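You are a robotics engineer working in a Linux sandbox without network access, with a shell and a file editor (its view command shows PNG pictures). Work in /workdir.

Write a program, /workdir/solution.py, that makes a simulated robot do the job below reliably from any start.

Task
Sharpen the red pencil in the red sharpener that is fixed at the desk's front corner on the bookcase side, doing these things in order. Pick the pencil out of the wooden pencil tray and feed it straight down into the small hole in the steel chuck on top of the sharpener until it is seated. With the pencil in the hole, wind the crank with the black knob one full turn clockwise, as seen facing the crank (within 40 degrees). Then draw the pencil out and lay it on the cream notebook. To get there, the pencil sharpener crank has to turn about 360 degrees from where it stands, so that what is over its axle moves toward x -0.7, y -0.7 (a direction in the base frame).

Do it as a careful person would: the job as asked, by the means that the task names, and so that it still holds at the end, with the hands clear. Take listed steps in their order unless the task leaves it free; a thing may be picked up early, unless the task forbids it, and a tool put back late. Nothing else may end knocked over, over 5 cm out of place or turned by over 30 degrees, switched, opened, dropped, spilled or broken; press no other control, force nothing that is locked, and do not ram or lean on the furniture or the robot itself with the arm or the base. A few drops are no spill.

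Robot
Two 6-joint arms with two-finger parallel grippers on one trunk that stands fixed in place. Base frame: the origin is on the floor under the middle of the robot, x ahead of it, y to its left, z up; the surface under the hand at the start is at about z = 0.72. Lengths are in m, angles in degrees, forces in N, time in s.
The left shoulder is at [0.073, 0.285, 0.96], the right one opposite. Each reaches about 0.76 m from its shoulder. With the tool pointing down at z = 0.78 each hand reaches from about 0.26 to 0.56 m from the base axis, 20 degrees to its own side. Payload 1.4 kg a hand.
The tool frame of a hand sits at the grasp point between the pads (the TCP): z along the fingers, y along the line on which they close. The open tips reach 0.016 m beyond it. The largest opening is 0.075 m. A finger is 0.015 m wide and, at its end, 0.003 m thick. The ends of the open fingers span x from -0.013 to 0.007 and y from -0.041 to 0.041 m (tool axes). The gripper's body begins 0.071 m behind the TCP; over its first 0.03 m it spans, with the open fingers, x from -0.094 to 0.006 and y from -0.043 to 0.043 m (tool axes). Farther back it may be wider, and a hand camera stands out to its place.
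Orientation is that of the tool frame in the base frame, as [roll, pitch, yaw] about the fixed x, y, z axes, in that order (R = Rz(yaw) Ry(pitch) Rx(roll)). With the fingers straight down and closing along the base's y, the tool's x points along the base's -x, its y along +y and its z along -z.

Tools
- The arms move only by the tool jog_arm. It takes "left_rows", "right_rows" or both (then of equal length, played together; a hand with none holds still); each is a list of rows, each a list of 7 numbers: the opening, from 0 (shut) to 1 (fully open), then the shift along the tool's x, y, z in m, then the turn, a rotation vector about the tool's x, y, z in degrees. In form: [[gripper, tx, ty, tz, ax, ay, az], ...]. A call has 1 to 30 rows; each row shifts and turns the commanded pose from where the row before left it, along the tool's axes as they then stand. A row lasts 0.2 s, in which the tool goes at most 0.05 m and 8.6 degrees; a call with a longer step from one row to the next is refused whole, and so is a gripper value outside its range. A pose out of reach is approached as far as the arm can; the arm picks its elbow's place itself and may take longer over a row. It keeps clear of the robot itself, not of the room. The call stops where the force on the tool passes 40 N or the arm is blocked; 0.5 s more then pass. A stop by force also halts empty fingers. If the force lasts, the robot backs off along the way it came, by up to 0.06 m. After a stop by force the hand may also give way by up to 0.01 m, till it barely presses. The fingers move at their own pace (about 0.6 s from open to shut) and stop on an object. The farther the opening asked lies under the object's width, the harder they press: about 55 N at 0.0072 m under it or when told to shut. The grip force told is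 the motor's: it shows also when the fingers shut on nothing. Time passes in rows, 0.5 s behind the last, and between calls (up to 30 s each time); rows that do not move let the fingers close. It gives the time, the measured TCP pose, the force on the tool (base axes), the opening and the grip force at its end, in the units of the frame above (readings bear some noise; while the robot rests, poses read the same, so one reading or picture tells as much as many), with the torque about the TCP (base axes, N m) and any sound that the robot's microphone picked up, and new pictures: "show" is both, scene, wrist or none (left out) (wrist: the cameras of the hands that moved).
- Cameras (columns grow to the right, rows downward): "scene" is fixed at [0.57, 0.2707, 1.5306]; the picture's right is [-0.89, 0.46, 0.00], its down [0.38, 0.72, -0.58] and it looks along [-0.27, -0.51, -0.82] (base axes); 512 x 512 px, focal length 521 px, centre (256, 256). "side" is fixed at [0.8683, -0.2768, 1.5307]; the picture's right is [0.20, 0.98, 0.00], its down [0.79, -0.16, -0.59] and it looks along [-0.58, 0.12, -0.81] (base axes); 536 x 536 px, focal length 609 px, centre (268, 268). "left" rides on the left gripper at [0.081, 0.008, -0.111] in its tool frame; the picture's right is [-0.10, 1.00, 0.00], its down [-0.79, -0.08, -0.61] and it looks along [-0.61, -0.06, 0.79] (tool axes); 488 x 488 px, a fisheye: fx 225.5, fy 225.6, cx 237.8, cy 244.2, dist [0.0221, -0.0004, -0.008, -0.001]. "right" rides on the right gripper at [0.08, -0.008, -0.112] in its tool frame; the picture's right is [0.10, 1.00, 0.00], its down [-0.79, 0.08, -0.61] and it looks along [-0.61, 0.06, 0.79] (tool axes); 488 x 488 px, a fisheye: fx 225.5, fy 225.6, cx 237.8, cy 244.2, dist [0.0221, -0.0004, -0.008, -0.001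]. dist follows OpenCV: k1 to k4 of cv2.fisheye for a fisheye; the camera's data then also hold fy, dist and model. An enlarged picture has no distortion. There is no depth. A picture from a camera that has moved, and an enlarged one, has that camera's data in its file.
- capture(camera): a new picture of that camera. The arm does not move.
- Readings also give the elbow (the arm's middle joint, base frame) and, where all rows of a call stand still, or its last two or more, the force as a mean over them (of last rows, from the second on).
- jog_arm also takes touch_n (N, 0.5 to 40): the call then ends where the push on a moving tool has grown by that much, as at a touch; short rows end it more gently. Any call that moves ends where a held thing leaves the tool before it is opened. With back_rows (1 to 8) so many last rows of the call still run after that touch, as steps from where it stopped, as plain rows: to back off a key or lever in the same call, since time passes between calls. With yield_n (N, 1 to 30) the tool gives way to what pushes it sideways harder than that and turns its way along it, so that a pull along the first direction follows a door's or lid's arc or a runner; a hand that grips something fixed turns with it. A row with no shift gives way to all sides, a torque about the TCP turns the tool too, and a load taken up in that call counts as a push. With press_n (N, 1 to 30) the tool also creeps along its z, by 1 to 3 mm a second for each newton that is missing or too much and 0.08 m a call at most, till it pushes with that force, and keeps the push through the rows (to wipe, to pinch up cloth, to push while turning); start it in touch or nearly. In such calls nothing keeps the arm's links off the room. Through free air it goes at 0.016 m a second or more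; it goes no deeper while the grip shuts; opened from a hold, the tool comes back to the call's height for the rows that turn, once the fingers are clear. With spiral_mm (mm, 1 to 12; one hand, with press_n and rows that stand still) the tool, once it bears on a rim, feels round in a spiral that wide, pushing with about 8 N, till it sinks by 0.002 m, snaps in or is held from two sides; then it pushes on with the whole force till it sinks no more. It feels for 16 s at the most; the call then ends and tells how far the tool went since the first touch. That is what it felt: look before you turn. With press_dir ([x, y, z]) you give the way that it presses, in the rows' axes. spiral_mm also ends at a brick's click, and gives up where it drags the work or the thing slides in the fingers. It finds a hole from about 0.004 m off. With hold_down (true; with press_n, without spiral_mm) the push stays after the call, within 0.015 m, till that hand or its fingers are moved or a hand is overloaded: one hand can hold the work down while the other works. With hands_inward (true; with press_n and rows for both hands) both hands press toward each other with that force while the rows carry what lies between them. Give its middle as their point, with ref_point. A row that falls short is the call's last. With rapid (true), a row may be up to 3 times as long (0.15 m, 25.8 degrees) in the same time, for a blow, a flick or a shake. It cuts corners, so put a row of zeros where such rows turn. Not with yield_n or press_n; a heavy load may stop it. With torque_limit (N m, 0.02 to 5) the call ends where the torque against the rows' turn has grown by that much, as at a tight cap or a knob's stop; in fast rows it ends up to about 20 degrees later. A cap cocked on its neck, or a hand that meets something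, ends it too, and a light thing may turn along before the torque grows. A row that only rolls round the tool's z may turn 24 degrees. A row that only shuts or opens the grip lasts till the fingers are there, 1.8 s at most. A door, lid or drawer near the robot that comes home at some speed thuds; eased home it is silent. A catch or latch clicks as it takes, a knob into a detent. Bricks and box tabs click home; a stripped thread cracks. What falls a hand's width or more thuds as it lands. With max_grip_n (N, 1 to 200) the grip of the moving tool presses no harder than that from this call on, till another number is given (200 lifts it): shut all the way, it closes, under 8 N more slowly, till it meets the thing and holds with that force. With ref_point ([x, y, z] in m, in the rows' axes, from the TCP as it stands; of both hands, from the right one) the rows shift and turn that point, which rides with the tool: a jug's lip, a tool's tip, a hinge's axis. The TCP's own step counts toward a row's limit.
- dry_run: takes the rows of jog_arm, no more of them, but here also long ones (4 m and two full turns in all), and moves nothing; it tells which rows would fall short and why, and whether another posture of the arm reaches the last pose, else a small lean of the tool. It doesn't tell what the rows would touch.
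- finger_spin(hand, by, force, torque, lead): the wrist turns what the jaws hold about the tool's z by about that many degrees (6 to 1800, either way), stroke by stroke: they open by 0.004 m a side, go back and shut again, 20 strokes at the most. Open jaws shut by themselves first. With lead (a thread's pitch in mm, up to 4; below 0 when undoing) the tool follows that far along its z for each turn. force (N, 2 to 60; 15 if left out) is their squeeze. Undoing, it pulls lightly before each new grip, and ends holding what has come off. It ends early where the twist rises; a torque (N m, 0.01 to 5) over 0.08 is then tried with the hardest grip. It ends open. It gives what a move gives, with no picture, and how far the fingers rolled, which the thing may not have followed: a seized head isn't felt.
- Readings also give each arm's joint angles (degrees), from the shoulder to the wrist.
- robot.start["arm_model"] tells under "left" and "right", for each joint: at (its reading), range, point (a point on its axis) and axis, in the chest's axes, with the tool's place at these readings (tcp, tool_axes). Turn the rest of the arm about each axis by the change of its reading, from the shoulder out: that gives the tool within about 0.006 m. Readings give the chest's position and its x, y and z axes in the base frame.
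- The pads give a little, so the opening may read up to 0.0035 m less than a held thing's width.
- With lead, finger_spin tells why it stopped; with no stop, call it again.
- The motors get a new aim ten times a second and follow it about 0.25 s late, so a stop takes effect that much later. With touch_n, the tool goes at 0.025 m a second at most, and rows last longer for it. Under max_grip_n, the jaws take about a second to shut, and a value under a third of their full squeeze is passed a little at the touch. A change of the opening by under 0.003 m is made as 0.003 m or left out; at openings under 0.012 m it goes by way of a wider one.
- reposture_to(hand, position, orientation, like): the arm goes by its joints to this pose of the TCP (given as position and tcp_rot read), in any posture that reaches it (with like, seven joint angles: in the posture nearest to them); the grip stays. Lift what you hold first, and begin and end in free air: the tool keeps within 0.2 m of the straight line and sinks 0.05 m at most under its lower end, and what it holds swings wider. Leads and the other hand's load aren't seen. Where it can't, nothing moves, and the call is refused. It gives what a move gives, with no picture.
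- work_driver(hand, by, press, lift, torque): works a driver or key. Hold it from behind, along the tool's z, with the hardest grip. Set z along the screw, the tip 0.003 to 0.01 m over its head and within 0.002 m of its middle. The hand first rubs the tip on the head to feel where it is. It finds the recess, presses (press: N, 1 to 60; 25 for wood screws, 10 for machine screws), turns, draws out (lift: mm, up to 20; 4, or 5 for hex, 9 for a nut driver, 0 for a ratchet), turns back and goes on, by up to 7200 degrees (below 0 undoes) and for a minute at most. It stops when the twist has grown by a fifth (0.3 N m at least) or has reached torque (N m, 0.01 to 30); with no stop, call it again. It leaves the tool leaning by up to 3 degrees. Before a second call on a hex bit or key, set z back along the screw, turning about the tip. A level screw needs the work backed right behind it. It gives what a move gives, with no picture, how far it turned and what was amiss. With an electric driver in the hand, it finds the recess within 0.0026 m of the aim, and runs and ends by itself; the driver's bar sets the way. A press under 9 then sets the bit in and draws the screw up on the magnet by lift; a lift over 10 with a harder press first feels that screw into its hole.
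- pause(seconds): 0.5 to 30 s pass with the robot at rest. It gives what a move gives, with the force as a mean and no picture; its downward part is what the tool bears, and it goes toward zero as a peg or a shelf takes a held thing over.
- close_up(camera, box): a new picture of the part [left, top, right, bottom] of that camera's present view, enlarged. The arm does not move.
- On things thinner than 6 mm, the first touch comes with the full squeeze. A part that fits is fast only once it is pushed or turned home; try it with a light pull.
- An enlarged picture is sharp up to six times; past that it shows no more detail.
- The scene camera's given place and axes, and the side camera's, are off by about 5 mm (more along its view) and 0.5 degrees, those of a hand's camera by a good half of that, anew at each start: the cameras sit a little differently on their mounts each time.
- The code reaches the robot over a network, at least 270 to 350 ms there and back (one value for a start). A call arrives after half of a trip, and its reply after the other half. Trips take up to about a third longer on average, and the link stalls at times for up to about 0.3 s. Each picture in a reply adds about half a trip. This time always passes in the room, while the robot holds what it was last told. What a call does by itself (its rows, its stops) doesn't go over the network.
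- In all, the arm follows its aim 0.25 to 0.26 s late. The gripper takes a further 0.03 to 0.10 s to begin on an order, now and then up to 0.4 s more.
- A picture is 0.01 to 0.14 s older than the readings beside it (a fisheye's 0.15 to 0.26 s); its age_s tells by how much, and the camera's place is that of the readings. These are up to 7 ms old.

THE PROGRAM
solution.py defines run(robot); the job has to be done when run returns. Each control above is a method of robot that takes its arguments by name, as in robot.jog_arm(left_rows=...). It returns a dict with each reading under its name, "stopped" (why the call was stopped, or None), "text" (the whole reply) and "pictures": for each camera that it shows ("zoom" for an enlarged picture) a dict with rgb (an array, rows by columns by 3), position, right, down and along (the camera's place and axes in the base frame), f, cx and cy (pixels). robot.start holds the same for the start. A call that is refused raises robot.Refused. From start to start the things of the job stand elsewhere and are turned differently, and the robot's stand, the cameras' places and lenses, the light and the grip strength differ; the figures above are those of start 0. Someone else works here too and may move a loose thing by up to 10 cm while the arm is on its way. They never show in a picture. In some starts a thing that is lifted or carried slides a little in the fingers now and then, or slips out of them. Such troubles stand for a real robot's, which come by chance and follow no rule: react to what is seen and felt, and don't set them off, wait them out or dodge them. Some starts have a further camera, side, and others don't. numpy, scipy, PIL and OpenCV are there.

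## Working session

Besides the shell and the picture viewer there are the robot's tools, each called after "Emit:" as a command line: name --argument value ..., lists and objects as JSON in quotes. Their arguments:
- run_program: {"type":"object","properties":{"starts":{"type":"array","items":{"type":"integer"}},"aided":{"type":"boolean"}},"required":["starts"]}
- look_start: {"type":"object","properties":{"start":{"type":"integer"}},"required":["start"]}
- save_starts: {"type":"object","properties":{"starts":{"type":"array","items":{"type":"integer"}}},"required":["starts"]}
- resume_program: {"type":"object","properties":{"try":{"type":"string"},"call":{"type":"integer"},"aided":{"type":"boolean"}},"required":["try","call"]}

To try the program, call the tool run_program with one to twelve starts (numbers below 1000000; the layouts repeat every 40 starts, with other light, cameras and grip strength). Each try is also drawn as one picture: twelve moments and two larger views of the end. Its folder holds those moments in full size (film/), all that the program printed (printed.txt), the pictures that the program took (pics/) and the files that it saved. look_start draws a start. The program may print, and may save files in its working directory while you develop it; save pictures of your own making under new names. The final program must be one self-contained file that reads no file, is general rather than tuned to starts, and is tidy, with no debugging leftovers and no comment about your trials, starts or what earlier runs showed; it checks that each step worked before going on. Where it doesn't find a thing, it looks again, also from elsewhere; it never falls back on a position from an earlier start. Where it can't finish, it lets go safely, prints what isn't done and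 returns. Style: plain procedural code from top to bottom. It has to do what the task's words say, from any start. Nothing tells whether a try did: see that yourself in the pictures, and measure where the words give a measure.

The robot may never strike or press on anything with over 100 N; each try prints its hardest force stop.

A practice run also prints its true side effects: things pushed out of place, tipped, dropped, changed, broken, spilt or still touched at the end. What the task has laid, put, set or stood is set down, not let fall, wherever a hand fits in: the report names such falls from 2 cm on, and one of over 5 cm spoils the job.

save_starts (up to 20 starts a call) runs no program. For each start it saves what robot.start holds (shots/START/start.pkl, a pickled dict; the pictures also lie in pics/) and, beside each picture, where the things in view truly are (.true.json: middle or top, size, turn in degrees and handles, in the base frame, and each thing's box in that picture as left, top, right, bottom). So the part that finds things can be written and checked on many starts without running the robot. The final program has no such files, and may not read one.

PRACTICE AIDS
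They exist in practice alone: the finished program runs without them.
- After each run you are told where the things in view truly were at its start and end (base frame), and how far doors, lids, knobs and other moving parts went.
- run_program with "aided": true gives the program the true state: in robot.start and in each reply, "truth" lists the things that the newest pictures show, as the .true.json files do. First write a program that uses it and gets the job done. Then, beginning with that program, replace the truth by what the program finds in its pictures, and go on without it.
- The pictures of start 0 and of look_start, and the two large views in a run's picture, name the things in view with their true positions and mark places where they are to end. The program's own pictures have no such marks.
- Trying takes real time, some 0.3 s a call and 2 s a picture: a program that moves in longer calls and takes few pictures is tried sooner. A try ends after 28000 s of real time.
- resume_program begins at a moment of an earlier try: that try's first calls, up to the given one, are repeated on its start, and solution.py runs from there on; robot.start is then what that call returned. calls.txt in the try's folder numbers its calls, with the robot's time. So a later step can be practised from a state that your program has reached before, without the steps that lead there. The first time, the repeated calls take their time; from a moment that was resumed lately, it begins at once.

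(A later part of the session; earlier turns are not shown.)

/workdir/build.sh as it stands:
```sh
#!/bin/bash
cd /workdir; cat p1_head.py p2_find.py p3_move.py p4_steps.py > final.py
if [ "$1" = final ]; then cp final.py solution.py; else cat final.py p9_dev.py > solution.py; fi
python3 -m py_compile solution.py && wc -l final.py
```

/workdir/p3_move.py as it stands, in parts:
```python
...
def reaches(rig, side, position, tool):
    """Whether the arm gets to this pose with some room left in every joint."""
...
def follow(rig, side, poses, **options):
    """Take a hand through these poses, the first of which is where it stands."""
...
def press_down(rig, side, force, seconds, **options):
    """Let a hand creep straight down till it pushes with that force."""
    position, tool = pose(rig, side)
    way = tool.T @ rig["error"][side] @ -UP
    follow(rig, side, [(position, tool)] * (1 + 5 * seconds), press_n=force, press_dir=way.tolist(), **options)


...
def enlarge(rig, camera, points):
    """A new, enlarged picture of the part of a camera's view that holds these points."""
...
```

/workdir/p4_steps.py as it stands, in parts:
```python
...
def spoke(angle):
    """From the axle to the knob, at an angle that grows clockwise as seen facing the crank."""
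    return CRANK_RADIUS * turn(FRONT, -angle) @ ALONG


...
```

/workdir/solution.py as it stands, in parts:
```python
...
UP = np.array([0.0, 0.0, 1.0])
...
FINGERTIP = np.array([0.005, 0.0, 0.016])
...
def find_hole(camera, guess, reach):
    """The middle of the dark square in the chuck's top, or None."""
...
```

```bash
cd /workdir && cat p1_head.py p2_find.py
```

```text
"""Sharpen the red pencil and lay it on the notebook.

The right hand picks the pencil up and passes it to the left, which feeds it into the chuck
and winds the crank. The right hand then draws the pencil out and lays it on the notebook.
Lengths are in metres and angles in degrees.
"""
import itertools

import cv2
import numpy as np
from scipy import ndimage
from scipy.optimize import least_squares
from scipy.spatial.transform import Rotation

# Directions. The task names the way in which the top of the crank moves; the desk's front
# edge runs that way, and the crank's axle points square to it, out of the desk.
UP = np.array([0.0, 0.0, 1.0])
ALONG = np.array([-1.0, -1.0, 0.0]) / np.sqrt(2)
FRONT = np.cross(ALONG, UP)
TOOL_X, TOOL_Y, TOOL_Z = np.eye(3)

# Sizes of the things.
DESK_Z = 0.72
LYING_Z = DESK_Z + 0.0075
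PENCIL_LENGTH, CONE_LENGTH = 0.157, 0.014
BOOK_LENGTH, BOOK_WIDTH, BOOK_Z = 0.15, 0.11, DESK_Z + 0.012
CHUCK_Z, HOLE_DEPTH = DESK_Z + 0.122, 0.04
AXLE_Z, CRANK_RADIUS = DESK_Z + 0.066, 0.035
KNOB_OUT, KNOB_RADIUS = 0.082, 0.0125

# How far from its point the pencil is held: for picking up, for feeding and for drawing out.
PICK_HOLD, FEED_HOLD, DRAW_HOLD = 0.048, 0.118, 0.1

# Places in the robot's reach: the area to search, where the hands meet, and where the right one
# looks round from.
SEARCH_MIDDLE, SEARCH_REACH = np.array([0.48, -0.18, DESK_Z]), 0.35
MEETING = np.array([0.44, -0.18, 0.92])
LOOKOUTS = np.array([[0.38, -0.36, 1.0], [0.38, -0.14, 1.02], [0.26, -0.42, 1.0]])

# Points of a hand, in its tool frame.
FINGERTIP = np.array([0.005, 0.0, 0.016])
LENS = np.array([0.08, 0.0, -0.111])

# An open finger's outline as its hand's camera sees it: outward from the middle, and back
# from the fingertip.
FINGER_OUTLINE = 0.001 * np.array([[39.3, 40], [38, 25], [37.2, 12], [37.2, 3], [39.5, 1],
                                   [42, 2], [48, 10], [55, 18], [64, 25.5]])


# ------------------------------------------------------------------------------ geometry

def unit(vector):
    return vector / np.linalg.norm(vector, axis=-1, keepdims=True)


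def flat(vector):
    return vector * [1.0, 1.0, 0.0]


def turn(axis, angle):
    return cv2.Rodrigues(np.asarray(axis, float) * np.radians(angle))[0]


def frame(x, z):
    """Tool orientation with the fingers along z and the camera's side toward x."""
    x = unit(x - z * (x @ z))
    return np.column_stack([x, np.cross(z, x), z])


def facing(side, pitch):
    """Tool orientation that comes in from a level direction, pointing down by pitch."""
    return frame(-UP, -side * np.cos(np.radians(pitch)) - UP * np.sin(np.radians(pitch)))


def angle_between(a, b):
    return np.degrees(np.arccos(np.clip(unit(a) @ unit(b), -1.0, 1.0)))


# ------------------------------------------------------------------------------- cameras

def camera_of(picture):
    return dict(picture, axes=np.column_stack([picture[k] for k in ("right", "down", "along")]))


def lens_factor(camera, angle):
    return 1 + sum(k * angle ** (2 * i + 2) for i, k in enumerate(camera["dist"]))


def to_pixels(camera, points):
    x, y, z = np.moveaxis((points - camera["position"]) @ camera["axes"], -1, 0)
    if camera.get("model") == "fisheye":
        radius = np.hypot(x, y) + 1e-9
        angle = np.minimum(np.arctan2(radius, z), 1.4)
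        scale = angle * lens_factor(camera, angle) / radius
    else:
        scale = 1 / np.maximum(z, 1e-6)
    return np.stack([camera["cx"] + camera["f"] * x * scale,
                     camera["cy"] + camera.get("fy", camera["f"]) * y * scale], axis=-1)


def fisheye_rays(camera, pixels):
    x = (pixels[..., 0] - camera["cx"]) / camera["f"]
    y = (pixels[..., 1] - camera["cy"]) / camera["fy"]
    radius = angle = np.hypot(x, y) + 1e-9
    for _ in range(6):
        angle = radius / lens_factor(camera, angle)
    scale = np.sin(angle) / radius
    return np.stack([x * scale, y * scale, np.cos(angle)], axis=-1) @ camera["axes"].T


def orientation_error(camera):
    """The turn that takes a hand camera from its reading to where it truly looks.

    Most straight edges in the room are upright or run along or square to the desk.
    """
    grey = cv2.cvtColor(camera["rgb"], cv2.COLOR_RGB2GRAY)
    found = cv2.createLineSegmentDetector().detect((255 * (grey / 255) ** 0.7).astype(np.uint8))[0]
    if found is None:
        return np.eye(3)
    ends = found.reshape(-1, 2, 2).astype(float)
    lengths = np.linalg.norm(ends[:, 0] - ends[:, 1], axis=1)
    x, y = ((ends.mean(axis=1) - [camera["cx"], camera["cy"]]) / camera["f"]).T
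    on_gripper = (y > -0.2) & (np.abs(x) < np.minimum(0.66, 0.48 + 0.8 * y))
    keep = (lengths > 10) & (np.hypot(x, y) < 1.08) & ~on_gripper
    rays, lengths = fisheye_rays(camera, ends[keep]), lengths[keep]
    normals = unit(np.cross(rays[:, 0], rays[:, 1]))
    room = np.array([ALONG, FRONT, UP])

    guesses = np.radians(list(itertools.product(np.arange(-9, 9.1, 1.5), repeat=3)))
    misfits = np.abs(room @ Rotation.from_rotvec(guesses).as_matrix() @ normals.T).min(axis=1)
    support = np.exp(-(misfits / np.radians(1.5)) ** 2) @ lengths
    support *= np.exp(-(guesses ** 2).sum(axis=1) / np.radians(25) ** 2)
    error = cv2.Rodrigues(guesses[support.argmax()])[0]
    for width in np.radians([2, 1.5, 1.2, 1, 1, 0.8, 0.8, 0.8]):
        turned = normals @ error.T
        nearest = room[np.abs(turned @ room.T).argmin(axis=1)]
        misfit, slope = (turned * nearest).sum(axis=1), np.cross(turned, nearest)
        weighted = slope.T * lengths / (1 + (misfit / width) ** 2) ** 2
        error = cv2.Rodrigues(-np.linalg.solve(weighted @ slope + np.eye(3), weighted @ misfit))[0] @ error
    return error


def log_colours(camera, points):
    """Logarithms of red, green and blue where the camera sees a 2-d array of points."""
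    pixels = to_pixels(camera, points).astype(np.float32)
    picture = cv2.GaussianBlur(camera["rgb"].astype(np.float32), (0, 0), 0.6)
    return np.log(cv2.remap(picture, pixels, None, cv2.INTER_LINEAR) + 12)


def mount_error(camera, tcp, tool):
    """How far a hand camera sits from its given place, in tool axes, judged by the open fingers."""
    lens = tool.T @ (camera["position"] - tcp)
    down = unit(np.cross(FINGERTIP - lens, [0.0, 1.0, 0.0]))
    outline = np.linspace(FINGER_OUTLINE[:-1], FINGER_OUTLINE[1:], 7)[1:-1]
    outward = unit(np.diff(FINGER_OUTLINE, axis=0))[:, ::-1] * [1, -1]
    planes = np.array([[[0, sign, 0], down] for sign in (-1, 1)])
    error = np.zeros(3)
    for reach, step in ((0.007, 0.001), (0.0015, 0.00025)):
        guesses = error + list(itertools.product(steps(reach, step), repeat=3))
        warmth = []
        for gap in (0.001, -0.001):
            points = (FINGERTIP + (outline + gap * outward)[:, None] @ planes).reshape(-1, 3)
            warmth.append(log_colours(camera, tcp + (points - guesses[:, None]) @ tool.T) @ [2, 0, -1])
        contrast = (warmth[0] - warmth[1]).reshape(len(guesses), len(outline), -1).mean(axis=1)
        scores = np.arcsinh(contrast / 0.05).mean(axis=1) - 2000 * (guesses ** 2).sum(axis=1)
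        error = guesses[scores.argmax()]
    return error


def grid(origin, across, down, xs, ys):
    """Points of a plane: columns run along across, rows along down."""
    return origin + xs[None, :, None] * across + ys[:, None, None] * down


def steps(reach, step):
    count = int(round(reach / step))
    return np.arange(-count, count + 1) * step


def redness(colours):
    return colours[..., 0] - 2 * colours[..., 1] + colours[..., 2]


def box_mean(image, step, size, offset=(0.0, 0.0)):
    """For each pixel, the mean over a box of that size which lies that far from it."""
    blurred = cv2.blur(image, tuple(2 * int(side / step / 2) + 1 for side in size))
    shift = np.float32([[1, 0, -offset[0] / step], [0, 1, -offset[1] / step]])
    return cv2.warpAffine(blurred, shift, image.shape[::-1], borderMode=cv2.BORDER_REPLICATE)


def best_match(camera, origin, across, down, reach, step, angles, rate):
    """Lay the picture on a plane and find where, and turned how, rate(colours) is highest.

    Returns the score, the place and the direction of the matched image's rows.
    """
    offsets = steps(reach, step)
    image = log_colours(camera, grid(origin, across, down, offsets, offsets))
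    middle, best = len(offsets) // 2, (-np.inf, origin, across)
    for angle in angles:
        spin = cv2.getRotationMatrix2D((middle, middle), float(angle), 1.0)
        scores = rate(cv2.warpAffine(image, spin, image.shape[:2], borderMode=cv2.BORDER_REPLICATE))
        row, column = np.unravel_index(scores.argmax(), scores.shape)
        if scores[row, column] > best[0]:
            spin = turn(np.cross(across, down), angle)
            place = origin + spin @ (offsets[column] * across + offsets[row] * down)
            best = (scores[row, column], place, spin @ across)
    return best


# ------------------------------------------------------------------------ finding things

def find_hole(camera, guess, reach):
    """The middle of the dark square in the chuck's top, or None."""
    step = 0.0003

    def rate(colours):
        light = colours.mean(axis=2)
        tint = np.abs(redness(colours)) + np.abs(colours[..., 0] - colours[..., 2])
        rims = [box_mean(light, step, size, offset) for side in (-0.009, 0.009)
                for size, offset in (((0.007, 0.012), (side, 0)), ((0.012, 0.007), (0, side)))]
        rim = (np.min(rims, axis=0) + np.mean(rims, axis=0)) / 2
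        return rim - box_mean(light, step, (0.01, 0.01)) - 0.5 * box_mean(tint, step, (0.03, 0.03))

    score, place, _ = best_match(camera, guess, ALONG, FRONT, reach + 0.02, step, [0], rate)
    return place if score > 0.45 else None


def find_sharpener(camera):
    """The hole of the sharpener: a red block with the steel chuck on top. Or None."""
    step = 0.004
    offsets = steps(SEARCH_REACH, step)
    points = grid(SEARCH_MIDDLE + UP * 0.055, ALONG, FRONT, offsets, offsets)
    red = np.clip(redness(log_colours(camera, points)), 0.4, 1.1) - 0.4
    scores = box_mean(red, step, (0.075, 0.075)) - box_mean(red, step, (0.2, 0.2))
    peaks = (scores == ndimage.maximum_filter(scores, 25)) & (scores > 0.1)
    for place in points[peaks][np.argsort(-scores[peaks])]:
        hole = find_hole(camera, flat(place) + UP * CHUCK_Z, 0.04)
        if hole is not None:
            return hole
    return None


def find_book(camera, guess, reach):
    """The notebook's middle and the direction of its long side, or None."""
    step = 0.003

    def rate(colours):
        light, contrasts = colours[..., 2], []
        on_pencil = cv2.dilate(redness(colours), np.ones((3, 3))) > 0.5
        light = np.where(on_pencil, ndimage.grey_closing(light, 9), light)
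        for side in (-1, 1):
            for size, half in (((0.009, 0.8 * BOOK_WIDTH), np.array([BOOK_LENGTH / 2, 0])),
                               ((0.8 * BOOK_LENGTH, 0.009), np.array([0, BOOK_WIDTH / 2]))):
                inner, outer = (box_mean(light, step, size, side * (half + gap * unit(half)))
                                for gap in (-0.007, 0.009))
                contrasts.append(inner - outer)
        size = (0.85 * BOOK_LENGTH, 0.85 * BOOK_WIDTH)
        spread = np.sqrt(np.abs(box_mean(light ** 2, step, size) - box_mean(light, step, size) ** 2))
        return np.tanh(np.array(contrasts) / 0.6).mean(axis=0) - spread

    score, place, direction = best_match(camera, flat(guess) + UP * BOOK_Z, ALONG, FRONT,
                                         reach + 0.1, step, range(0, 180, 4), rate)
    return (place, direction) if score > 0.55 else None


def find_red_bar(camera, guess, across, down, reach, angles, length):
    """A point on the pencil's red shaft, as it appears in a plane, and its direction. Or None."""
    step = 0.0015 if reach > 0.15 else 0.001

    def rate(colours):
        red = redness(colours)
        flanks = [box_mean(red, step, (0.008, 0.003), (0, side))
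                  for side in (-0.022, -0.0075, 0.0075, 0.022)]
        ridge = box_mean(red, step, (0.008, 0.005)) - np.max(flanks, axis=0)
        return box_mean(np.tanh(np.maximum(ridge, 0) / 0.4), step, (length, 0))

    score, place, direction = best_match(camera, guess, across, down, reach + length / 2, step,
                                         angles, rate)
    return (place, direction) if score > 0.35 else None


def trace_shaft(camera, place, direction, normal):
    """Follow the red shaft in the plane with this normal: its front and rear end, or None."""
    step = 0.0005
    xs, ys = steps(PENCIL_LENGTH, step), steps(0.02, step)
    for _ in range(3):
        sideways = np.cross(normal, direction)
        points = grid(place, direction, sideways, xs, ys)
        red, green, blue = np.exp(log_colours(camera, points)).transpose(2, 0, 1)
        crimson = cv2.blur(np.maximum(red - green - 1.5 * np.maximum(green - blue, 0), 0), (5, 1))
        raised = cv2.morphologyEx(crimson, cv2.MORPH_TOPHAT, np.ones((29, 1), np.uint8))
        raised[np.abs(ys) > 0.006] = 0
        level = max(np.median(raised.max(axis=0)[np.abs(xs) < 0.025]), 10)
        inside = np.clip(5 * raised / level - 1.3, 0, 1)
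        inside = cv2.morphologyEx(inside, cv2.MORPH_CLOSE, np.ones((11, 1), np.uint8))  # over glare
        widths = inside.sum(axis=0) * step
        runs, _ = ndimage.label(ndimage.binary_closing(widths > 0.0025, np.ones(35)))
        run = runs == 1 + np.bincount(runs, minlength=2)[1:].argmax()
        if run.sum() * step < 0.03:
            return None
        middles = ys @ inside[:, run] / (inside[:, run].sum(axis=0) + 1e-9)
        line = np.polyfit(xs[run], middles, 1, w=np.minimum(widths[run], 0.007) ** 3)
        ends = np.array([place + x * direction + np.polyval(line, x) * sideways for x in xs[run][[-1, 0]]])
        place, direction = ends.mean(axis=0), unit(ends[0] - ends[1])
    return ends


def cone_contrast(camera, end, outward):
    """How much the stretch beyond an end of the lying shaft stands out as bare wood."""
    points = grid(end + 0.005 * outward, outward, np.cross(UP, outward),
                  steps(0.004, 0.001), np.array([-0.005, 0.0, 0.005]))
    colours = log_colours(camera, points)
    contrasts = colours[1] - colours[[0, 2]]
    lighter, yellower = contrasts[..., 1], contrasts[..., 1] - contrasts[..., 2]
    return np.median(np.maximum(lighter, 3 * yellower).min(axis=0))


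def find_neighbour(camera, spot, direction):
    """How far aside a yellow or green pencil lies, if one is close by this spot of the red one."""
    offsets = steps(0.016, 0.001)
    points = grid(spot, direction, np.cross(UP, direction), steps(0.006, 0.001), offsets)
    red = np.convolve(redness(log_colours(camera, points)).mean(axis=1), np.ones(5) / 5, "valid")
    return offsets[2 + red.argmin()] if red.min() < -0.52 else None


def find_knob(camera, axle):
    """The middle of the black knob, as it appears in the crank's plane, or None."""
    offsets = steps(CRANK_RADIUS + 0.025, 0.001)
    places = grid(axle, ALONG, UP, offsets, offsets).reshape(-1, 1, 3)
    circle = KNOB_RADIUS * np.array([turn(FRONT, angle) @ UP for angle in range(0, 360, 15)])
    rings = np.array([log_colours(camera, places + share * circle) for share in (0.3, 0.6, 0.85, 1.2)])
    not_black = 2 * rings.max(axis=3) - rings.min(axis=3)
    disc = not_black[:3].mean(axis=(0, 2))
    scores = np.tanh((not_black[3] - not_black[2]) / 0.4).mean(axis=1) - (disc - disc.min())
    return places[scores.argmax(), 0] if scores.max() > 0.4 else None
```

```bash
cd /workdir && cat p3_move.py
```

```text
# -------------------------------------------------------------------------------- moving

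def pose(rig, side):
    """Where a hand is and how it is truly turned."""
    read = Rotation.from_euler("xyz", rig[side + "_tcp_rot"], degrees=True).as_matrix()
    return np.array(rig[side + "_position"]), rig["error"][side] @ read


def fingertips(rig, side):
    position, tool = pose(rig, side)
    return position + tool @ FINGERTIP


def reaches(rig, side, position, tool):
    """Whether the arm gets to this pose with some room left in every joint."""
    model, moving = rig["arm_model"][side], [0, 1, 3, 4, 5, 6]
    chest, chest_axes = np.array(rig["chest position"]), np.array(rig["chest axes"]).T
    wanted = rig["error"][side].T @ tool
    low, high = (np.array(model["range"])[moving] + [4, -4]).T
    low[2] = max(low[2], 32)  # a nearly straight elbow tracks badly

    def misfit(angles):
        place, axes = np.array(model["tcp"]), np.array(model["tool_axes"]).T
        for joint, angle in zip(moving[::-1], angles[::-1]):
            spin, point = turn(model["axis"][joint], angle - model["at"][joint]), model["point"][joint]
            place, axes = point + spin @ (place - point), spin @ axes
        return np.r_[chest + chest_axes @ place - position, 0.2 * (chest_axes @ axes - wanted).ravel()]

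    start = np.clip(np.array(rig[side + "_joint angles"])[moving], low, high)
    return np.abs(least_squares(misfit, start, bounds=(low, high), max_nfev=40).fun).max() < 0.001


def holds(rig, side):
    return rig["opening"][side] == 0 and 0.003 < rig[side + "_gripper_width"] < 0.0105


def follow(rig, side, poses, **options):
    """Take a hand through these poses, the first of which is where it stands."""
    rows = []
    for (start, tool), (end, next_tool) in zip(poses, poses[1:]):
        shift = tool.T @ rig["error"][side] @ (end - start)
        spin = Rotation.from_matrix(tool.T @ next_tool).as_rotvec(degrees=True)
        rows.append([rig["opening"][side]] + shift.tolist() + spin.tolist())
    for first in range(0, len(rows), 30):
        rig.update(rig["robot"].jog_arm(**{side + "_rows": rows[first:first + 30]}, **options))
        if rig["holder"] == side and not holds(rig, side):
            rig["holder"] = None
            raise RuntimeError(f"the pencil left the {side} hand")
        if rig["stopped"] and "press_n" not in options:
            raise RuntimeError(rig["stopped"])


def move(rig, side, position, tool, within=0.015, pace=0.03):
    """Go straight to a pose, and make up for the soft joints till the hand is within that of it."""
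    shortfall = np.zeros(3)
    for correction in range(10):
        start, start_tool = pose(rig, side)
        spin = Rotation.from_matrix(start_tool.T @ tool).as_rotvec(degrees=True)
        distance, angle = np.linalg.norm(position - start), np.linalg.norm(spin)
        if correction and distance < within and angle < 1 + 150 * within:
            return
        if np.linalg.norm(shortfall) > 0.03:
            raise RuntimeError(f"the {side} hand does not get to its place")
        shares = np.linspace(0, 1, 2 + int(max(distance / pace, angle / 7)))
        follow(rig, side, [(start + share * (position - start), start_tool @ turn(spin, share))
                           for share in shares])
        if correction:
            shortfall += position - pose(rig, side)[0]


def shift(rig, side, offset, pace=0.03):
    position, tool = pose(rig, side)
    move(rig, side, position + offset, tool, pace=pace)


def press_down(rig, side, force, seconds, **options):
    """Let a hand creep straight down till it pushes with that force."""
    position, tool = pose(rig, side)
    way = tool.T @ rig["error"][side] @ -UP
    follow(rig, side, [(position, tool)] * (1 + 5 * seconds), press_n=force, press_dir=way.tolist(), **options)


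def back_off(rig, side, distance):
    position, tool = pose(rig, side)
    move(rig, side, position - distance * tool[:, 2], tool, within=0.05, pace=0.015)


def rise(rig, side):
    """Lift a hand above the things on the desk."""
    position, _ = pose(rig, side)
    if position[2] < 0.86:
        inward = unit(flat(np.array(rig[side + "_elbow"]) - position))
        shift(rig, side, (0.88 - position[2]) * (UP + 0.3 * inward))


def stand_back(rig):
    """Take the left hand out of the right one's way, to a place in front of the desk."""
    move(rig, "left", rig["hole"] + 0.2 * FRONT + 0.12 * UP, facing(FRONT, 30))


def grip(rig, side, opening, **options):
    rig["opening"][side] = opening
    if rig["holder"] == side:
        rig["holder"] = None
    follow(rig, side, [pose(rig, side)] * 2, **options)


def take_pencil(rig, side, point, direction):
    """Shut a hand on the pencil, which has its point there, and note how it sits in the hand."""
    grip(rig, side, 0, max_grip_n=200)
    if not holds(rig, side):
        raise RuntimeError(f"the {side} hand missed the pencil")
    rig["holder"], rig["set down"], rig["setbacks"] = side, False, 0
    note_pencil(rig, point, direction)


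def note_pencil(rig, point, direction):
    position, tool = pose(rig, rig["holder"])
    rig["held"] = (tool.T @ (point - position), tool.T @ direction)


def held_pencil(rig):
    """The held pencil's point and direction."""
    position, tool = pose(rig, rig["holder"])
    return position + tool @ rig["held"][0], tool @ rig["held"][1]


def carrying_pose(rig, point, direction, like):
    """The pose, turned about like that, which gives the held pencil this point and direction."""
    tool = Rotation.align_vectors(direction, like @ rig["held"][1])[0].as_matrix() @ like
    return point - tool @ rig["held"][0], tool


# ------------------------------------------------------------------------------- looking

def true_camera(rig, name, picture):
    camera = dict(camera_of(picture), name=name)
    if name in rig["error"]:
        (tcp, tool), error = pose(rig, name), rig["error"][name]
        camera["position"] = tcp + error @ (camera["position"] - tcp) + tool @ rig["mount"][name]
        camera["axes"] = error @ camera["axes"]
    return camera


def look(rig, name):
    """A new picture. From a hand's camera it also tells how that hand is truly turned."""
    picture = rig["robot"].capture(camera=name)["pictures"][name]
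    if name in rig["error"]:
        rig["error"][name] = orientation_error(camera_of(picture))
    return true_camera(rig, name, picture)


def enlarge(rig, camera, points):
    """A new, enlarged picture of the part of a camera's view that holds these points."""
    pixels, size = to_pixels(camera, np.array(points)), len(camera["rgb"])
    half = np.clip(np.ptp(pixels, axis=0).max() / 2 + 15, size / 12, size / 2)
    middle = np.clip((pixels.min(axis=0) + pixels.max(axis=0)) / 2, half, size - half)
    box = [int(edge) for edge in (*(middle - half), *(middle + half))]
    reply = rig["robot"].close_up(camera=camera["name"], box=box)
    return true_camera(rig, camera["name"], reply["pictures"]["zoom"])


def views(rig):
    """Pictures to search in: the fixed cameras', then the right hand's from above the desk."""
    for name in rig["fixed"]:
        yield look(rig, name)
    for place in LOOKOUTS:
        rise(rig, "right")
        move(rig, "right", place, frame(ALONG, -UP))
        yield look(rig, "right")
        yield look(rig, "scene")


def spot_lying_pencil(rig, camera, guess, reach):
    """The lying pencil's point and the direction that it points in, or None."""
    bar = find_red_bar(camera, flat(guess) + UP * LYING_Z, ALONG, FRONT, reach, range(-90, 90, 2), 0.13)
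    if bar is None or (bar[0] - rig["hole"]) @ FRONT > 0.05:  # beyond the desk's front edge
        return None
    place, direction = bar
    camera = enlarge(rig, camera, [place + 0.11 * direction, place - 0.11 * direction])
    ends = trace_shaft(camera, place, direction, UP)
    if ends is None or not 0.11 < np.linalg.norm(ends[0] - ends[1]) < 0.18:
        return None
    direction = unit(ends[0] - ends[1])
    front, rear = cone_contrast(camera, ends[0], direction), cone_contrast(camera, ends[1], -direction)
    if rear > front:
        ends, direction = ends[::-1], -direction
    return ends[0] + CONE_LENGTH * direction, direction


def spot_held_shaft(camera, place, direction, length):
    """The front and rear end of a shaft that is in the air about there, or None."""
    sideways = unit(np.cross(camera["position"] - place, direction))
    bar = find_red_bar(camera, place, direction, sideways, 0.025, np.arange(-20, 21), length)
    return None if bar is None else trace_shaft(camera, *bar, np.cross(direction, sideways))


def cross_rays(rays):
    """The point nearest to some lines, each given by two points on it."""
    squares = [np.eye(3) - np.outer(unit(b - a), unit(b - a)) for a, b in rays]
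    return np.linalg.solve(sum(squares), sum(square @ a for square, (a, _) in zip(squares, rays)))


def cross_sightings(sightings):
    """A shaft's front end, rear end and direction, from two cameras' places and the ends seen."""
    normals = [unit(np.cross(*(ends - lens))) for lens, ends in sightings]
    offsets = [normal @ lens for normal, (lens, _) in zip(normals, sightings)]
    direction = unit(np.cross(*normals))
    base = np.linalg.solve(normals + [direction], offsets + [0.0])
    direction *= np.sign(direction @ np.subtract(*sightings[0][1]))
    marks = [cross_rays([(base, base + direction), (lens, end)]) @ direction
             for lens, ends in sightings for end in ends]
    return base + max(marks) * direction, base + min(marks) * direction, direction


def survey_shaft(rig, side, tool, stands, place, direction):
    """Measure a shaft that is in the air about there, by looking from two places of a hand."""
    sightings = []
    for position in stands:
        move(rig, side, position, tool, 0.006)
        camera = enlarge(rig, look(rig, side), [place + 0.1 * direction, place - 0.1 * direction])
        ends = spot_held_shaft(camera, place, direction, 0.08)
        if ends is None:
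            raise RuntimeError(f"the {side} hand does not see the pencil")
        sightings.append((camera["position"], ends))
    front, rear, seen = cross_sightings(sightings)
    if angle_between(seen, direction) > 25 or np.linalg.norm(np.cross(place - front, seen)) > 0.045:
        raise RuntimeError(f"the {side} hand's views of the pencil do not agree")
    return front, rear, seen
```

```bash
cd /workdir && cat p4_steps.py; awk 'length>108{print FILENAME": "FNR": "length}' p1_head.py p2_find.py p3_move.py p4_steps.py
```

```text
# ----------------------------------------------------------------- picking and laying down

def go_above(rig, place, direction):
    """Take the right hand's camera to see all of a thing that lies there. Whether it gets there."""
    for lean, heading in itertools.product((0, 10, 20, 30, 40), (direction, ALONG)):
        tool = frame(heading, -UP) @ turn(TOOL_Y, -lean)
        position = flat(place) - heading * (0.02 - 0.005 * lean) + UP * 0.89
        if reaches(rig, "right", position, tool):
            rise(rig, "right")
            move(rig, "right", position, tool)
            return True
    return False


def locate_pencil(rig):
    """Find the lying pencil, and end with the right hand above it."""
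    for camera in views(rig):
        pencil = spot_lying_pencil(rig, camera, SEARCH_MIDDLE, SEARCH_REACH)
        for _ in range(3):
            if pencil is None:
                break
            middle = pencil[0] - PENCIL_LENGTH / 2 * pencil[1]
            if not go_above(rig, middle, pencil[1] * np.sign(pencil[1] @ ALONG)):
                break
            pencil = spot_lying_pencil(rig, look(rig, "right"), middle, 0.13)
            if pencil and np.linalg.norm(pencil[0] - PENCIL_LENGTH / 2 * pencil[1] - middle) < 0.04:
                return pencil
    raise RuntimeError("the pencil is not to be seen")


def picking_tilt(rig, spot, direction):
    """How the right hand leans and rolls from straight down to reach a spot of the pencil."""
    for roll, lean in itertools.product((0, 10, -10, 20, -20), (20, 25, 30, 35, 40, 10, 0)):
        tilt = turn(TOOL_X, roll) @ turn(TOOL_Y, -lean)
        tool = frame(direction, -UP) @ tilt
        if all(reaches(rig, "right", spot + UP * height - tool @ FINGERTIP, tool) for height in (-0.01, 0.04)):
            return tilt
    return None


def follow_pencil(rig, point, direction):
    """Look again at the front part of the lying pencil, from close by."""
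    spot = point - PICK_HOLD * direction
    camera = enlarge(rig, look(rig, "right"), [spot + 0.06 * direction, spot - 0.03 * direction])
    bar = find_red_bar(camera, spot + 0.01 * direction, direction, np.cross(UP, direction),
                       0.015, np.arange(-8, 9), 0.05)
    ends = bar and trace_shaft(camera, *bar, UP)
    if ends is None or np.linalg.norm(ends[0] + CONE_LENGTH * direction - point) > 0.025:
        raise RuntimeError("the pencil is no longer where it was")
    direction = unit(ends[0] - ends[1])
    return ends[0] + CONE_LENGTH * direction, direction, camera


def hover(rig, point, direction, tilt):
    """Bring the right fingertips over the pencil. Returns what follow_pencil sees from there."""
    for height in (0.045, 0.04):
        tool = frame(direction, -UP) @ tilt
        move(rig, "right", point - PICK_HOLD * direction + height * UP - tool @ FINGERTIP, tool, 0.005)
        point, direction, camera = follow_pencil(rig, point, direction)
    return point, direction, camera


def touch_down(rig, point, direction, aside):
    """Lower the right hand till it touches down that far beside the pencil's axis.

    It goes in small steps that never turn back, so that the joints' play stays taken up.
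    Returns the pencil's point and direction as last seen.
    """
    for step in range(24):
        to_spot = point - PICK_HOLD * direction + aside * np.cross(UP, direction) - fingertips(rig, "right")
        if to_spot[2] > -0.005:
            break
        shift(rig, "right", 0.5 * flat(to_spot) - 0.003 * UP)
        if step % 3 == 2 and to_spot[2] < -0.012:
            point, direction, _ = follow_pencil(rig, point, direction)
    press_down(rig, "right", 3, 2)
    return point, direction


def make_room(rig, point, direction, tilt):
    """Part the pencil from any other that lies against it, and end with the fingertips over it.

    The shut fingertips wedge in between the two and open a little.
    """
    for _ in range(5):
        rig["opening"]["right"] = 0.23
        point, direction, camera = hover(rig, point, direction, tilt)
        neighbour = find_neighbour(camera, point - PICK_HOLD * direction, direction)
        if neighbour is None:
            return point, direction
        rig["opening"]["right"] = 0.0
        touch_down(rig, point, direction, neighbour / 2)
        rig["opening"]["right"] = 0.165
        press_down(rig, "right", 3, 1)
        shift(rig, "right", 0.03 * UP, pace=0.01)
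    rig["opening"]["right"] = 0.23
    return hover(rig, point, direction, tilt)[:2]


def pick_up(rig):
    """Pick the lying pencil up with the right fingertips; the wrong way round if need be."""
    grip(rig, "right", 1.0)
    point, direction = locate_pencil(rig)
    for sense in (1, -1):
        tilt = picking_tilt(rig, point - PICK_HOLD * direction, direction)
        if tilt is not None:
            break
        point, direction = point - (PENCIL_LENGTH + CONE_LENGTH) * direction, -direction
    else:
        raise RuntimeError("the pencil is out of reach")
    point, direction = touch_down(rig, *make_room(rig, point, direction, tilt), 0.0)
    tips = fingertips(rig, "right")
    to_point = (point - tips) @ direction - (PENCIL_LENGTH + CONE_LENGTH) * (sense < 0)
    take_pencil(rig, "right", tips + 0.003 * UP + to_point * direction, sense * direction)
    shift(rig, "right", 0.04 * UP, pace=0.01)
    rise(rig, "right")


def put_down(rig, middle, directions):
    """Set the held pencil down with its middle there, in the first direction that the arm allows."""
    side, sense = rig["holder"], np.sign(rig["held"][1][0])
    for roll, direction in itertools.product((0, 10, -10, 20, -20, 30, -30, 45, -45), directions):
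        like = frame(sense * direction, -UP) @ turn(TOOL_X, roll)
        position, tool = carrying_pose(rig, middle + PENCIL_LENGTH / 2 * direction, direction, like)
        body = position + np.outer(np.linspace(-0.07, 0.09, 5), tool[:, 0]) - 0.09 * tool[:, 2]
        if (np.linalg.norm(flat(body - rig["hole"]), axis=1).min() > 0.09
                and all(reaches(rig, side, position + UP * height, tool) for height in (0.0, 0.07))):
            break
    else:
        raise RuntimeError("the place for the pencil is out of reach")
    move(rig, side, position + 0.07 * UP, tool)
    move(rig, side, position + 0.025 * UP, tool, 0.004)
    for force in (3, 7):  # the firmer push levels a pencil that has turned in the fingers
        press_down(rig, side, force, 4)
        if pose(rig, side)[0][2] < position[2] + 0.02:
            break
    else:
        raise RuntimeError("the pencil does not get down")
    grip(rig, side, 0.3)
    rig["set down"] = True
    shift(rig, side, 0.04 * UP, pace=0.01)
    rise(rig, side)


def put_aside(rig):
    """Set the held pencil down beside the sharpener, pointing away from it as far as can be."""
    if rig["holder"] == "left":
        rise(rig, "right")
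        move(rig, "right", LOOKOUTS[0], frame(ALONG, -UP))
    middle = flat(rig["hole"]) + 0.25 * ALONG - 0.03 * FRONT + UP * (BOOK_Z + 0.004)
    put_down(rig, middle, [turn(UP, angle) @ ALONG for angle in sorted(range(-180, 180, 30), key=abs)])
    stand_back(rig)


# ------------------------------------------------------------------------------- feeding

def taking_tool(direction):
    """How the left hand is turned to take a level pencil, leaning away from the right hand."""
    inward = facing(FRONT, 25)[:, 2]
    return frame(direction, unit(inward - direction * (direction @ inward))) @ turn(TOOL_Y, 30)


def hand_over(rig):
    """Pass the pencil from the right hand to the left, which takes it near its rear end."""
    like = frame(ALONG, -UP)
    move(rig, "right", *carrying_pose(rig, MEETING + PICK_HOLD * ALONG, ALONG, like), 0.005)
    look(rig, "right")
    point, direction = held_pencil(rig)
    spot, tool = point - FEED_HOLD * direction, taking_tool(direction)
    rig["opening"]["left"] = 0.7
    stands = [spot - 0.09 * tool[:, 2] - 0.05 * UP, spot - 0.06 * tool[:, 2] + 0.01 * UP]
    front, rear, direction = survey_shaft(rig, "left", tool, stands, spot + 0.03 * direction, direction)
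    point = min(front + CONE_LENGTH * direction, rear + PENCIL_LENGTH * direction,
                key=lambda seen: abs((seen - point) @ direction))  # one end may be hidden
    move(rig, "left", point - FEED_HOLD * direction, taking_tool(direction), 0.002, pace=0.012)
    take_pencil(rig, "left", point, direction)
    grip(rig, "right", 0.4)
    back_off(rig, "right", 0.07)


def watch_chuck(rig):
    """Bring the right hand's camera to look down on the chuck. Returns its picture."""
    side = turn(UP, 15) @ ALONG
    tool = facing(side, 48)
    rig["opening"]["right"] = 1.0
    rise(rig, "right")
    move(rig, "right", rig["hole"] + 0.23 * side + 0.18 * UP - tool @ LENS, tool)
    return look(rig, "right")


def aim_pencil(rig, right_camera, holes):
    """Measure the pencil in the left hand against the hole.

    Each hand's camera sees the pencil beside the hole, so its own place hardly matters.
    """
    cameras = {"right": right_camera, "left": look(rig, "left")}
    point, direction = held_pencil(rig)
    offset, sightings = point - holes["left"], []
    for name, camera in cameras.items():
        guess = holes[name] + offset
        camera = enlarge(rig, camera, [holes[name] - 0.02 * UP, guess - 0.07 * direction])
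        ends = spot_held_shaft(camera, guess - 0.045 * direction, direction, 0.05)
        hole = find_hole(camera, holes[name], 0.025)
        if ends is None or hole is None:
            raise RuntimeError(f"the {name} hand does not see the pencil and the hole")
        holes[name] = hole
        sightings.append((camera["position"] - hole, ends - hole))
    shoulder, _, direction = cross_sightings(sightings)
    note_pencil(rig, holes["left"] + shoulder + CONE_LENGTH * direction, direction)
    rig["sight of hole"] = (cameras["left"]["position"], holes["left"])


def insert(rig):
    """Feed the pencil in the left hand straight down into the hole, and let go of it.

    The last stretch goes in small steps that never turn back, so that the joints' play stays
    taken up. It aims a little to the hand's side, as a touch bends the point the other way.
    """
    like = facing(FRONT, 30)
    move(rig, "left", *carrying_pose(rig, rig["hole"] + 0.06 * UP, -UP, like))
    camera = watch_chuck(rig)
    hole = find_hole(enlarge(rig, camera, [rig["hole"] + 0.07 * UP, rig["hole"] - 0.07 * UP]), rig["hole"], 0.03)
    if hole is None:
        raise RuntimeError("the right hand does not see the hole")
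    rig["hole"], holes = hole, {"right": hole, "left": hole}
    for height in (0.045, 0.035, 0.025):
        move(rig, "left", *carrying_pose(rig, holes["left"] + height * UP, -UP, like), 0.003)
        aim_pencil(rig, camera, holes)
    for _ in range(22):
        shift(rig, "left", flat(holes["left"] + 0.0004 * FRONT - held_pencil(rig)[0]) - 0.003 * UP)
        height = held_pencil(rig)[0][2] - CHUCK_Z
        if 0.002 < height < 0.016:
            aim_pencil(rig, camera, holes)
        if height < -0.022:
            break
    press_down(rig, "left", 5, 3)
    if held_pencil(rig)[0][2] > CHUCK_Z - HOLE_DEPTH + 0.01:
        raise RuntimeError("the pencil does not seat")
    grip(rig, "left", 0.5)
    shift(rig, "left", 0.09 * FRONT, pace=0.015)


def pencil_stands(rig):
    """Whether the pencil stands seated in the chuck."""
    camera = watch_chuck(rig)
    camera = enlarge(rig, camera, [rig["hole"], rig["hole"] + PENCIL_LENGTH * UP])
    ends = spot_held_shaft(camera, rig["hole"] + 0.05 * UP, -UP, 0.07)
    return ends is not None and -0.035 < ends[1][2] - (CHUCK_Z - HOLE_DEPTH + PENCIL_LENGTH) < 0.015


def feed_pencil(rig):
    if rig["hole"] is None:
        rig["hole"] = next((hole for hole in map(find_sharpener, views(rig)) if hole is not None), None)
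        if rig["hole"] is None:
            raise RuntimeError("the sharpener is not to be seen")
    if rig["holder"] is None and "sight of hole" in rig and pencil_stands(rig):
        return
    if rig["holder"] == "right" and rig["setbacks"] > 1:  # the hold itself may be at fault
        put_aside(rig)
    if rig["holder"] is None:
        pick_up(rig)
    if rig["held"][1] @ TOOL_X < 0:
        put_aside(rig)
        pick_up(rig)
    if rig["holder"] == "right":
        hand_over(rig)
    insert(rig)
    if not pencil_stands(rig):
        raise RuntimeError("the pencil does not stand in the chuck")


# ------------------------------------------------------------------------------ cranking

def spoke(angle):
    """From the axle to the knob, at an angle that grows clockwise as seen facing the crank."""
    return CRANK_RADIUS * turn(FRONT, -angle) @ ALONG


def spot_knob(rig):
    """Look at the crank from two places in front of it. Returns its angle and where the knob is.

    The knob's distance also tells where on the left hand's line of sight the hole lies, and so
    where the axle is.
    """
    lens, hole = rig["sight of hole"]
    axle, rays = hole + (AXLE_Z - CHUCK_Z) * UP + KNOB_OUT * FRONT, []
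    rig["opening"]["left"] = 1.0
    for aside in (-0.035, 0.035):
        move(rig, "left", axle + 0.07 * FRONT + 0.07 * UP + aside * ALONG, facing(FRONT, 30))
        camera = enlarge(rig, look(rig, "left"), [axle + 2 * spoke(angle) for angle in range(0, 360, 90)])
        knob = find_knob(camera, axle)
        if knob is None:
            raise RuntimeError("the knob is not to be seen")
        rays.append((camera["position"], knob))
    knob = cross_rays(rays)
    arm = knob - axle - (hole - lens) * ((knob - axle) @ FRONT) / ((hole - lens) @ FRONT)
    if abs(np.linalg.norm(arm) - CRANK_RADIUS) > 0.012:
        raise RuntimeError("what looks like the knob is not on the crank")
    return np.degrees(np.arctan2(-arm @ UP, arm @ ALONG)), knob


def stroke(rig, knob, angle, sweep):
    """Take the knob and carry it round by up to half a turn, the hand rolling with it.

    The command leads the hand by a bounded amount, enough for the joints' friction but too
    little to fight the crank's own circle.
    """
    axle, marks = knob - spoke(angle) + 0.003 * FRONT, np.linspace(0, sweep, 2 + int(abs(sweep) / 8))
    for pitch in (25, 30, 35, 40):
        tools = [facing(FRONT, pitch) @ turn(TOOL_Z, done - sweep / 2) for done in marks]
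        poses = [(axle + spoke(angle + done) + 0.002 * tool[:, 0], tool) for done, tool in zip(marks, tools)]
        if all(reaches(rig, "left", *step) for step in poses[::7] + poses[-1:]):
            break
    position, tool = poses[0]
    rig["opening"]["left"] = 0.65
    move(rig, "left", position - 0.06 * tool[:, 2], tool, 0.006)
    move(rig, "left", position, tool, 0.002, pace=0.012)
    grip(rig, "left", 0, max_grip_n=15)
    if not 0.018 < rig["left_gripper_width"] < 0.041:
        raise RuntimeError("the left hand missed the knob")
    rig["turned"] += sweep / 2
    lead = np.zeros(3)
    for last, (position, tool) in zip(poses, poses[1:]):
        change = last[0] - pose(rig, "left")[0] - 0.45 * lead
        lead += change
        follow(rig, "left", [last, (position + change, tool)])
    follow(rig, "left", [(position, tool), (position - lead / 2, tool)])
    grip(rig, "left", 0.8, max_grip_n=200)
    back_off(rig, "left", 0.06)


def wind_crank(rig):
    """Wind the crank stroke by stroke, and count its turn by where the knob is seen between them."""
    for _ in range(6):
        angle, knob = spot_knob(rig)
        seen = angle - rig.setdefault("first angle", angle)
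        rig["turned"] += (seen - rig["turned"] + 180) % 360 - 180
        if abs(rig["turned"] - 360) < 22:
            return
        stroke(rig, knob, angle, min(360 - rig["turned"], 182))
    raise RuntimeError("the crank does not come round")


# ---------------------------------------------------------------- drawing out and laying

def draw_out(rig):
    """Take the standing pencil with the right hand and lift it clear of the chuck."""
    spot = rig["hole"] + (DRAW_HOLD - HOLE_DEPTH) * UP
    for pitch in (0, 5, 10, 15, 20):
        tool = facing(ALONG, pitch)
        stands = [spot - 0.06 * tool[:, 2] + aside * FRONT for aside in (-0.03, 0.025)]
        if all(reaches(rig, "right", stand, tool) for stand in stands):
            break
    rig["opening"]["right"] = 1.0
    foot, top, direction = survey_shaft(rig, "right", tool, stands, spot - 0.02 * UP, -UP)
    spot = foot - (DRAW_HOLD - HOLE_DEPTH) * direction
    scale = (PENCIL_LENGTH - HOLE_DEPTH) / np.linalg.norm(top - foot)
    if 0.88 < scale < 1.06:  # the pencil's length tells its distance better than the two views do
        lens = np.mean(stands, axis=0) + tool @ LENS
        spot = lens + scale * (spot - lens)
    move(rig, "right", spot - 0.005 * tool[:, 2], tool, 0.002, pace=0.012)
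    take_pencil(rig, "right", spot - DRAW_HOLD * UP, -UP)
    position, tool = pose(rig, "right")
    for height in (0.02, 0.04, 0.07, 0.1):
        move(rig, "right", position + height * UP, tool, pace=0.005)


def locate_book(rig):
    """Find the notebook, and end with the right hand above it. Returns that hand's picture."""
    searches = (find_book(camera, SEARCH_MIDDLE, SEARCH_REACH) for camera in views(rig))
    for book in itertools.chain([rig["book"]], searches):
        for _ in range(3):
            if book is None or not go_above(rig, book[0], ALONG):
                break
            guess, camera = book[0], look(rig, "right")
            book = rig["book"] = find_book(camera, guess, 0.12)
            if book and np.linalg.norm(book[0] - guess) < 0.04:
                return camera
    raise RuntimeError("the notebook is not to be seen")


def lies_on_book(rig):
    """Whether the pencil lies about in the middle of the notebook."""
    rig["opening"]["right"] = 1.0
    camera = locate_book(rig)
    middle, long_side = rig["book"]
    pencil = spot_lying_pencil(rig, camera, middle, 0.1)
    if pencil is None:
        return False
    offset = pencil[0] - PENCIL_LENGTH / 2 * pencil[1] - middle
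    return abs(offset @ long_side) < 0.035 and abs(offset @ np.cross(UP, long_side)) < 0.03


def lay_pencil(rig):
    if rig["holder"] is None:
        if rig["set down"] and lies_on_book(rig):
            return
        stand_back(rig)
        if pencil_stands(rig):
            draw_out(rig)
        else:
            pick_up(rig)
    locate_book(rig)
    middle, long_side = rig["book"]
    directions = [sign * turn(UP, angle) @ long_side
                  for angle in (30, -30, 15, -15, 0, 45, -45) for sign in (1, -1)]
    put_down(rig, middle + 0.004 * UP, [d for d in directions if d @ ALONG * rig["held"][1][0] > -0.1])
    if not lies_on_book(rig):
        raise RuntimeError("the pencil does not lie on the notebook")


# ------------------------------------------------------------------------------- the job

def set_up(robot):
    """All that the steps share: the newest readings, the hands' errors and what has been seen."""
    pictures = robot.start["pictures"]
    rig = dict(robot.start, robot=robot, holder=None, hole=None, turned=0.0, setbacks=0,
               error={}, mount={}, opening={})
    rig["set down"] = False
    rig["fixed"] = [name for name in ("scene", "side") if name in pictures]
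    rig["book"] = find_book(camera_of(pictures["scene"]), SEARCH_MIDDLE, SEARCH_REACH)
    for side in ("left", "right"):
        rig["error"][side], rig["opening"][side] = np.eye(3), 1.0
        camera = camera_of(pictures[side])
        rig["mount"][side] = mount_error(camera, *pose(rig, side))
        rig["error"][side] = orientation_error(camera)
    return rig


def get_clear(rig):
    """Take both hands away from what they were doing, an empty one first."""
    for side in sorted(("left", "right"), key=lambda side: side == rig["holder"]):
        if rig["holder"] == side:
            shift(rig, side, np.clip(0.92 - held_pencil(rig)[0][2], 0, 0.07) * UP, pace=0.01)
        elif rig[side + "_position"][2] < 0.97:
            grip(rig, side, min(1.0, rig[side + "_gripper_width"] / 0.075 + 0.23), max_grip_n=200)
            back_off(rig, side, 0.04)
    if rig["holder"] != "left" and rig["hole"] is not None:
        stand_back(rig)


def attempt(rig, name, step):
    """Whether a step runs to its end."""
    try:
        step(rig)
        return True
    except (RuntimeError, np.linalg.LinAlgError, rig["robot"].Refused) as trouble:
        print(f"Trouble with {name}: {trouble}.")
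        return False


def run(robot):
    rig = set_up(robot)
    tasks = [("feeding the pencil into the sharpener", feed_pencil),
             ("winding the crank", wind_crank),
             ("laying the pencil on the notebook", lay_pencil)]
    for number, (name, task) in enumerate(tasks):
        for _ in range(7):
            if attempt(rig, name, task):
                break
            rig["setbacks"] += 1
            attempt(rig, "getting clear", get_clear)
        else:
            if rig["holder"]:
                attempt(rig, "putting the pencil aside", put_aside)
            print("Not done: " + ", ".join(name for name, _ in tasks[number:]) + ".")
            return
    print("Done: the pencil is sharpened and lies on the notebook.")
p3_move.py: 82: 111
p4_steps.py: 38: 111
p4_steps.py: 224: 113
p4_steps.py: 313: 109
```

```bash
cd /workdir && python3 - <<'E'
def sub(f,a,b):
    s=open(f).read(); assert s.count(a)==1,(f,a); open(f,'w').write(s.replace(a,b))
sub('p3_move.py','''    follow(rig, side, [(position, tool)] * (1 + 5 * seconds), press_n=force, press_dir=way.tolist(), **options)
''','''    follow(rig, side, [(position, tool)] * (1 + 5 * seconds), press_n=force, press_dir=way.tolist())
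''')
sub('p3_move.py','def press_down(rig, side, force, seconds, **options):','def press_down(rig, side, force, seconds):')
sub('p4_steps.py','''        if all(reaches(rig, "right", spot + UP * height - tool @ FINGERTIP, tool) for height in (-0.01, 0.04)):
''','''        position = spot - tool @ FINGERTIP
        if all(reaches(rig, "right", position + UP * height, tool) for height in (-0.01, 0.04)):
''')
sub('p4_steps.py','''    hole = find_hole(enlarge(rig, camera, [rig["hole"] + 0.07 * UP, rig["hole"] - 0.07 * UP]), rig["hole"], 0.03)
''','''    close_view = enlarge(rig, camera, [rig["hole"] + 0.07 * UP, rig["hole"] - 0.07 * UP])
    hole = find_hole(close_view, rig["hole"], 0.03)
''')
sub('p4_steps.py','''        poses = [(axle + spoke(angle + done) + 0.002 * tool[:, 0], tool) for done, tool in zip(marks, tools)]
''','''        poses = [(axle + spoke(angle + done) + 0.002 * tool[:, 0], tool)
                 for done, tool in zip(marks, tools)]
''')
E
grep -n "press_down(" p*.py x_fault.py; ./build.sh final; awk 'length>108{print FILENAME": "FNR": "length}' solution.py; python3 -m pyflakes solution.py 2>&1 | head; grep -n "print(\|open(\|truth\|FAULT" solution.py; cp solution.py old/final_028.py
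```

```text
p3_move.py:78:def press_down(rig, side, force, seconds):
p4_steps.py:79:    press_down(rig, "right", 3, 2)
p4_steps.py:97:        press_down(rig, "right", 3, 1)
p4_steps.py:137:        press_down(rig, side, force, 4)
p4_steps.py:240:    press_down(rig, "left", 5, 3)
1039 final.py
python3.13: No module named pyflakes
1019:        print(f"Trouble with {name}: {trouble}.")
1037:            print("Not done: " + ", ".join(name for name, _ in tasks[number:]) + ".")
1039:    print("Done: the pencil is sharpened and lies on the notebook.")
```

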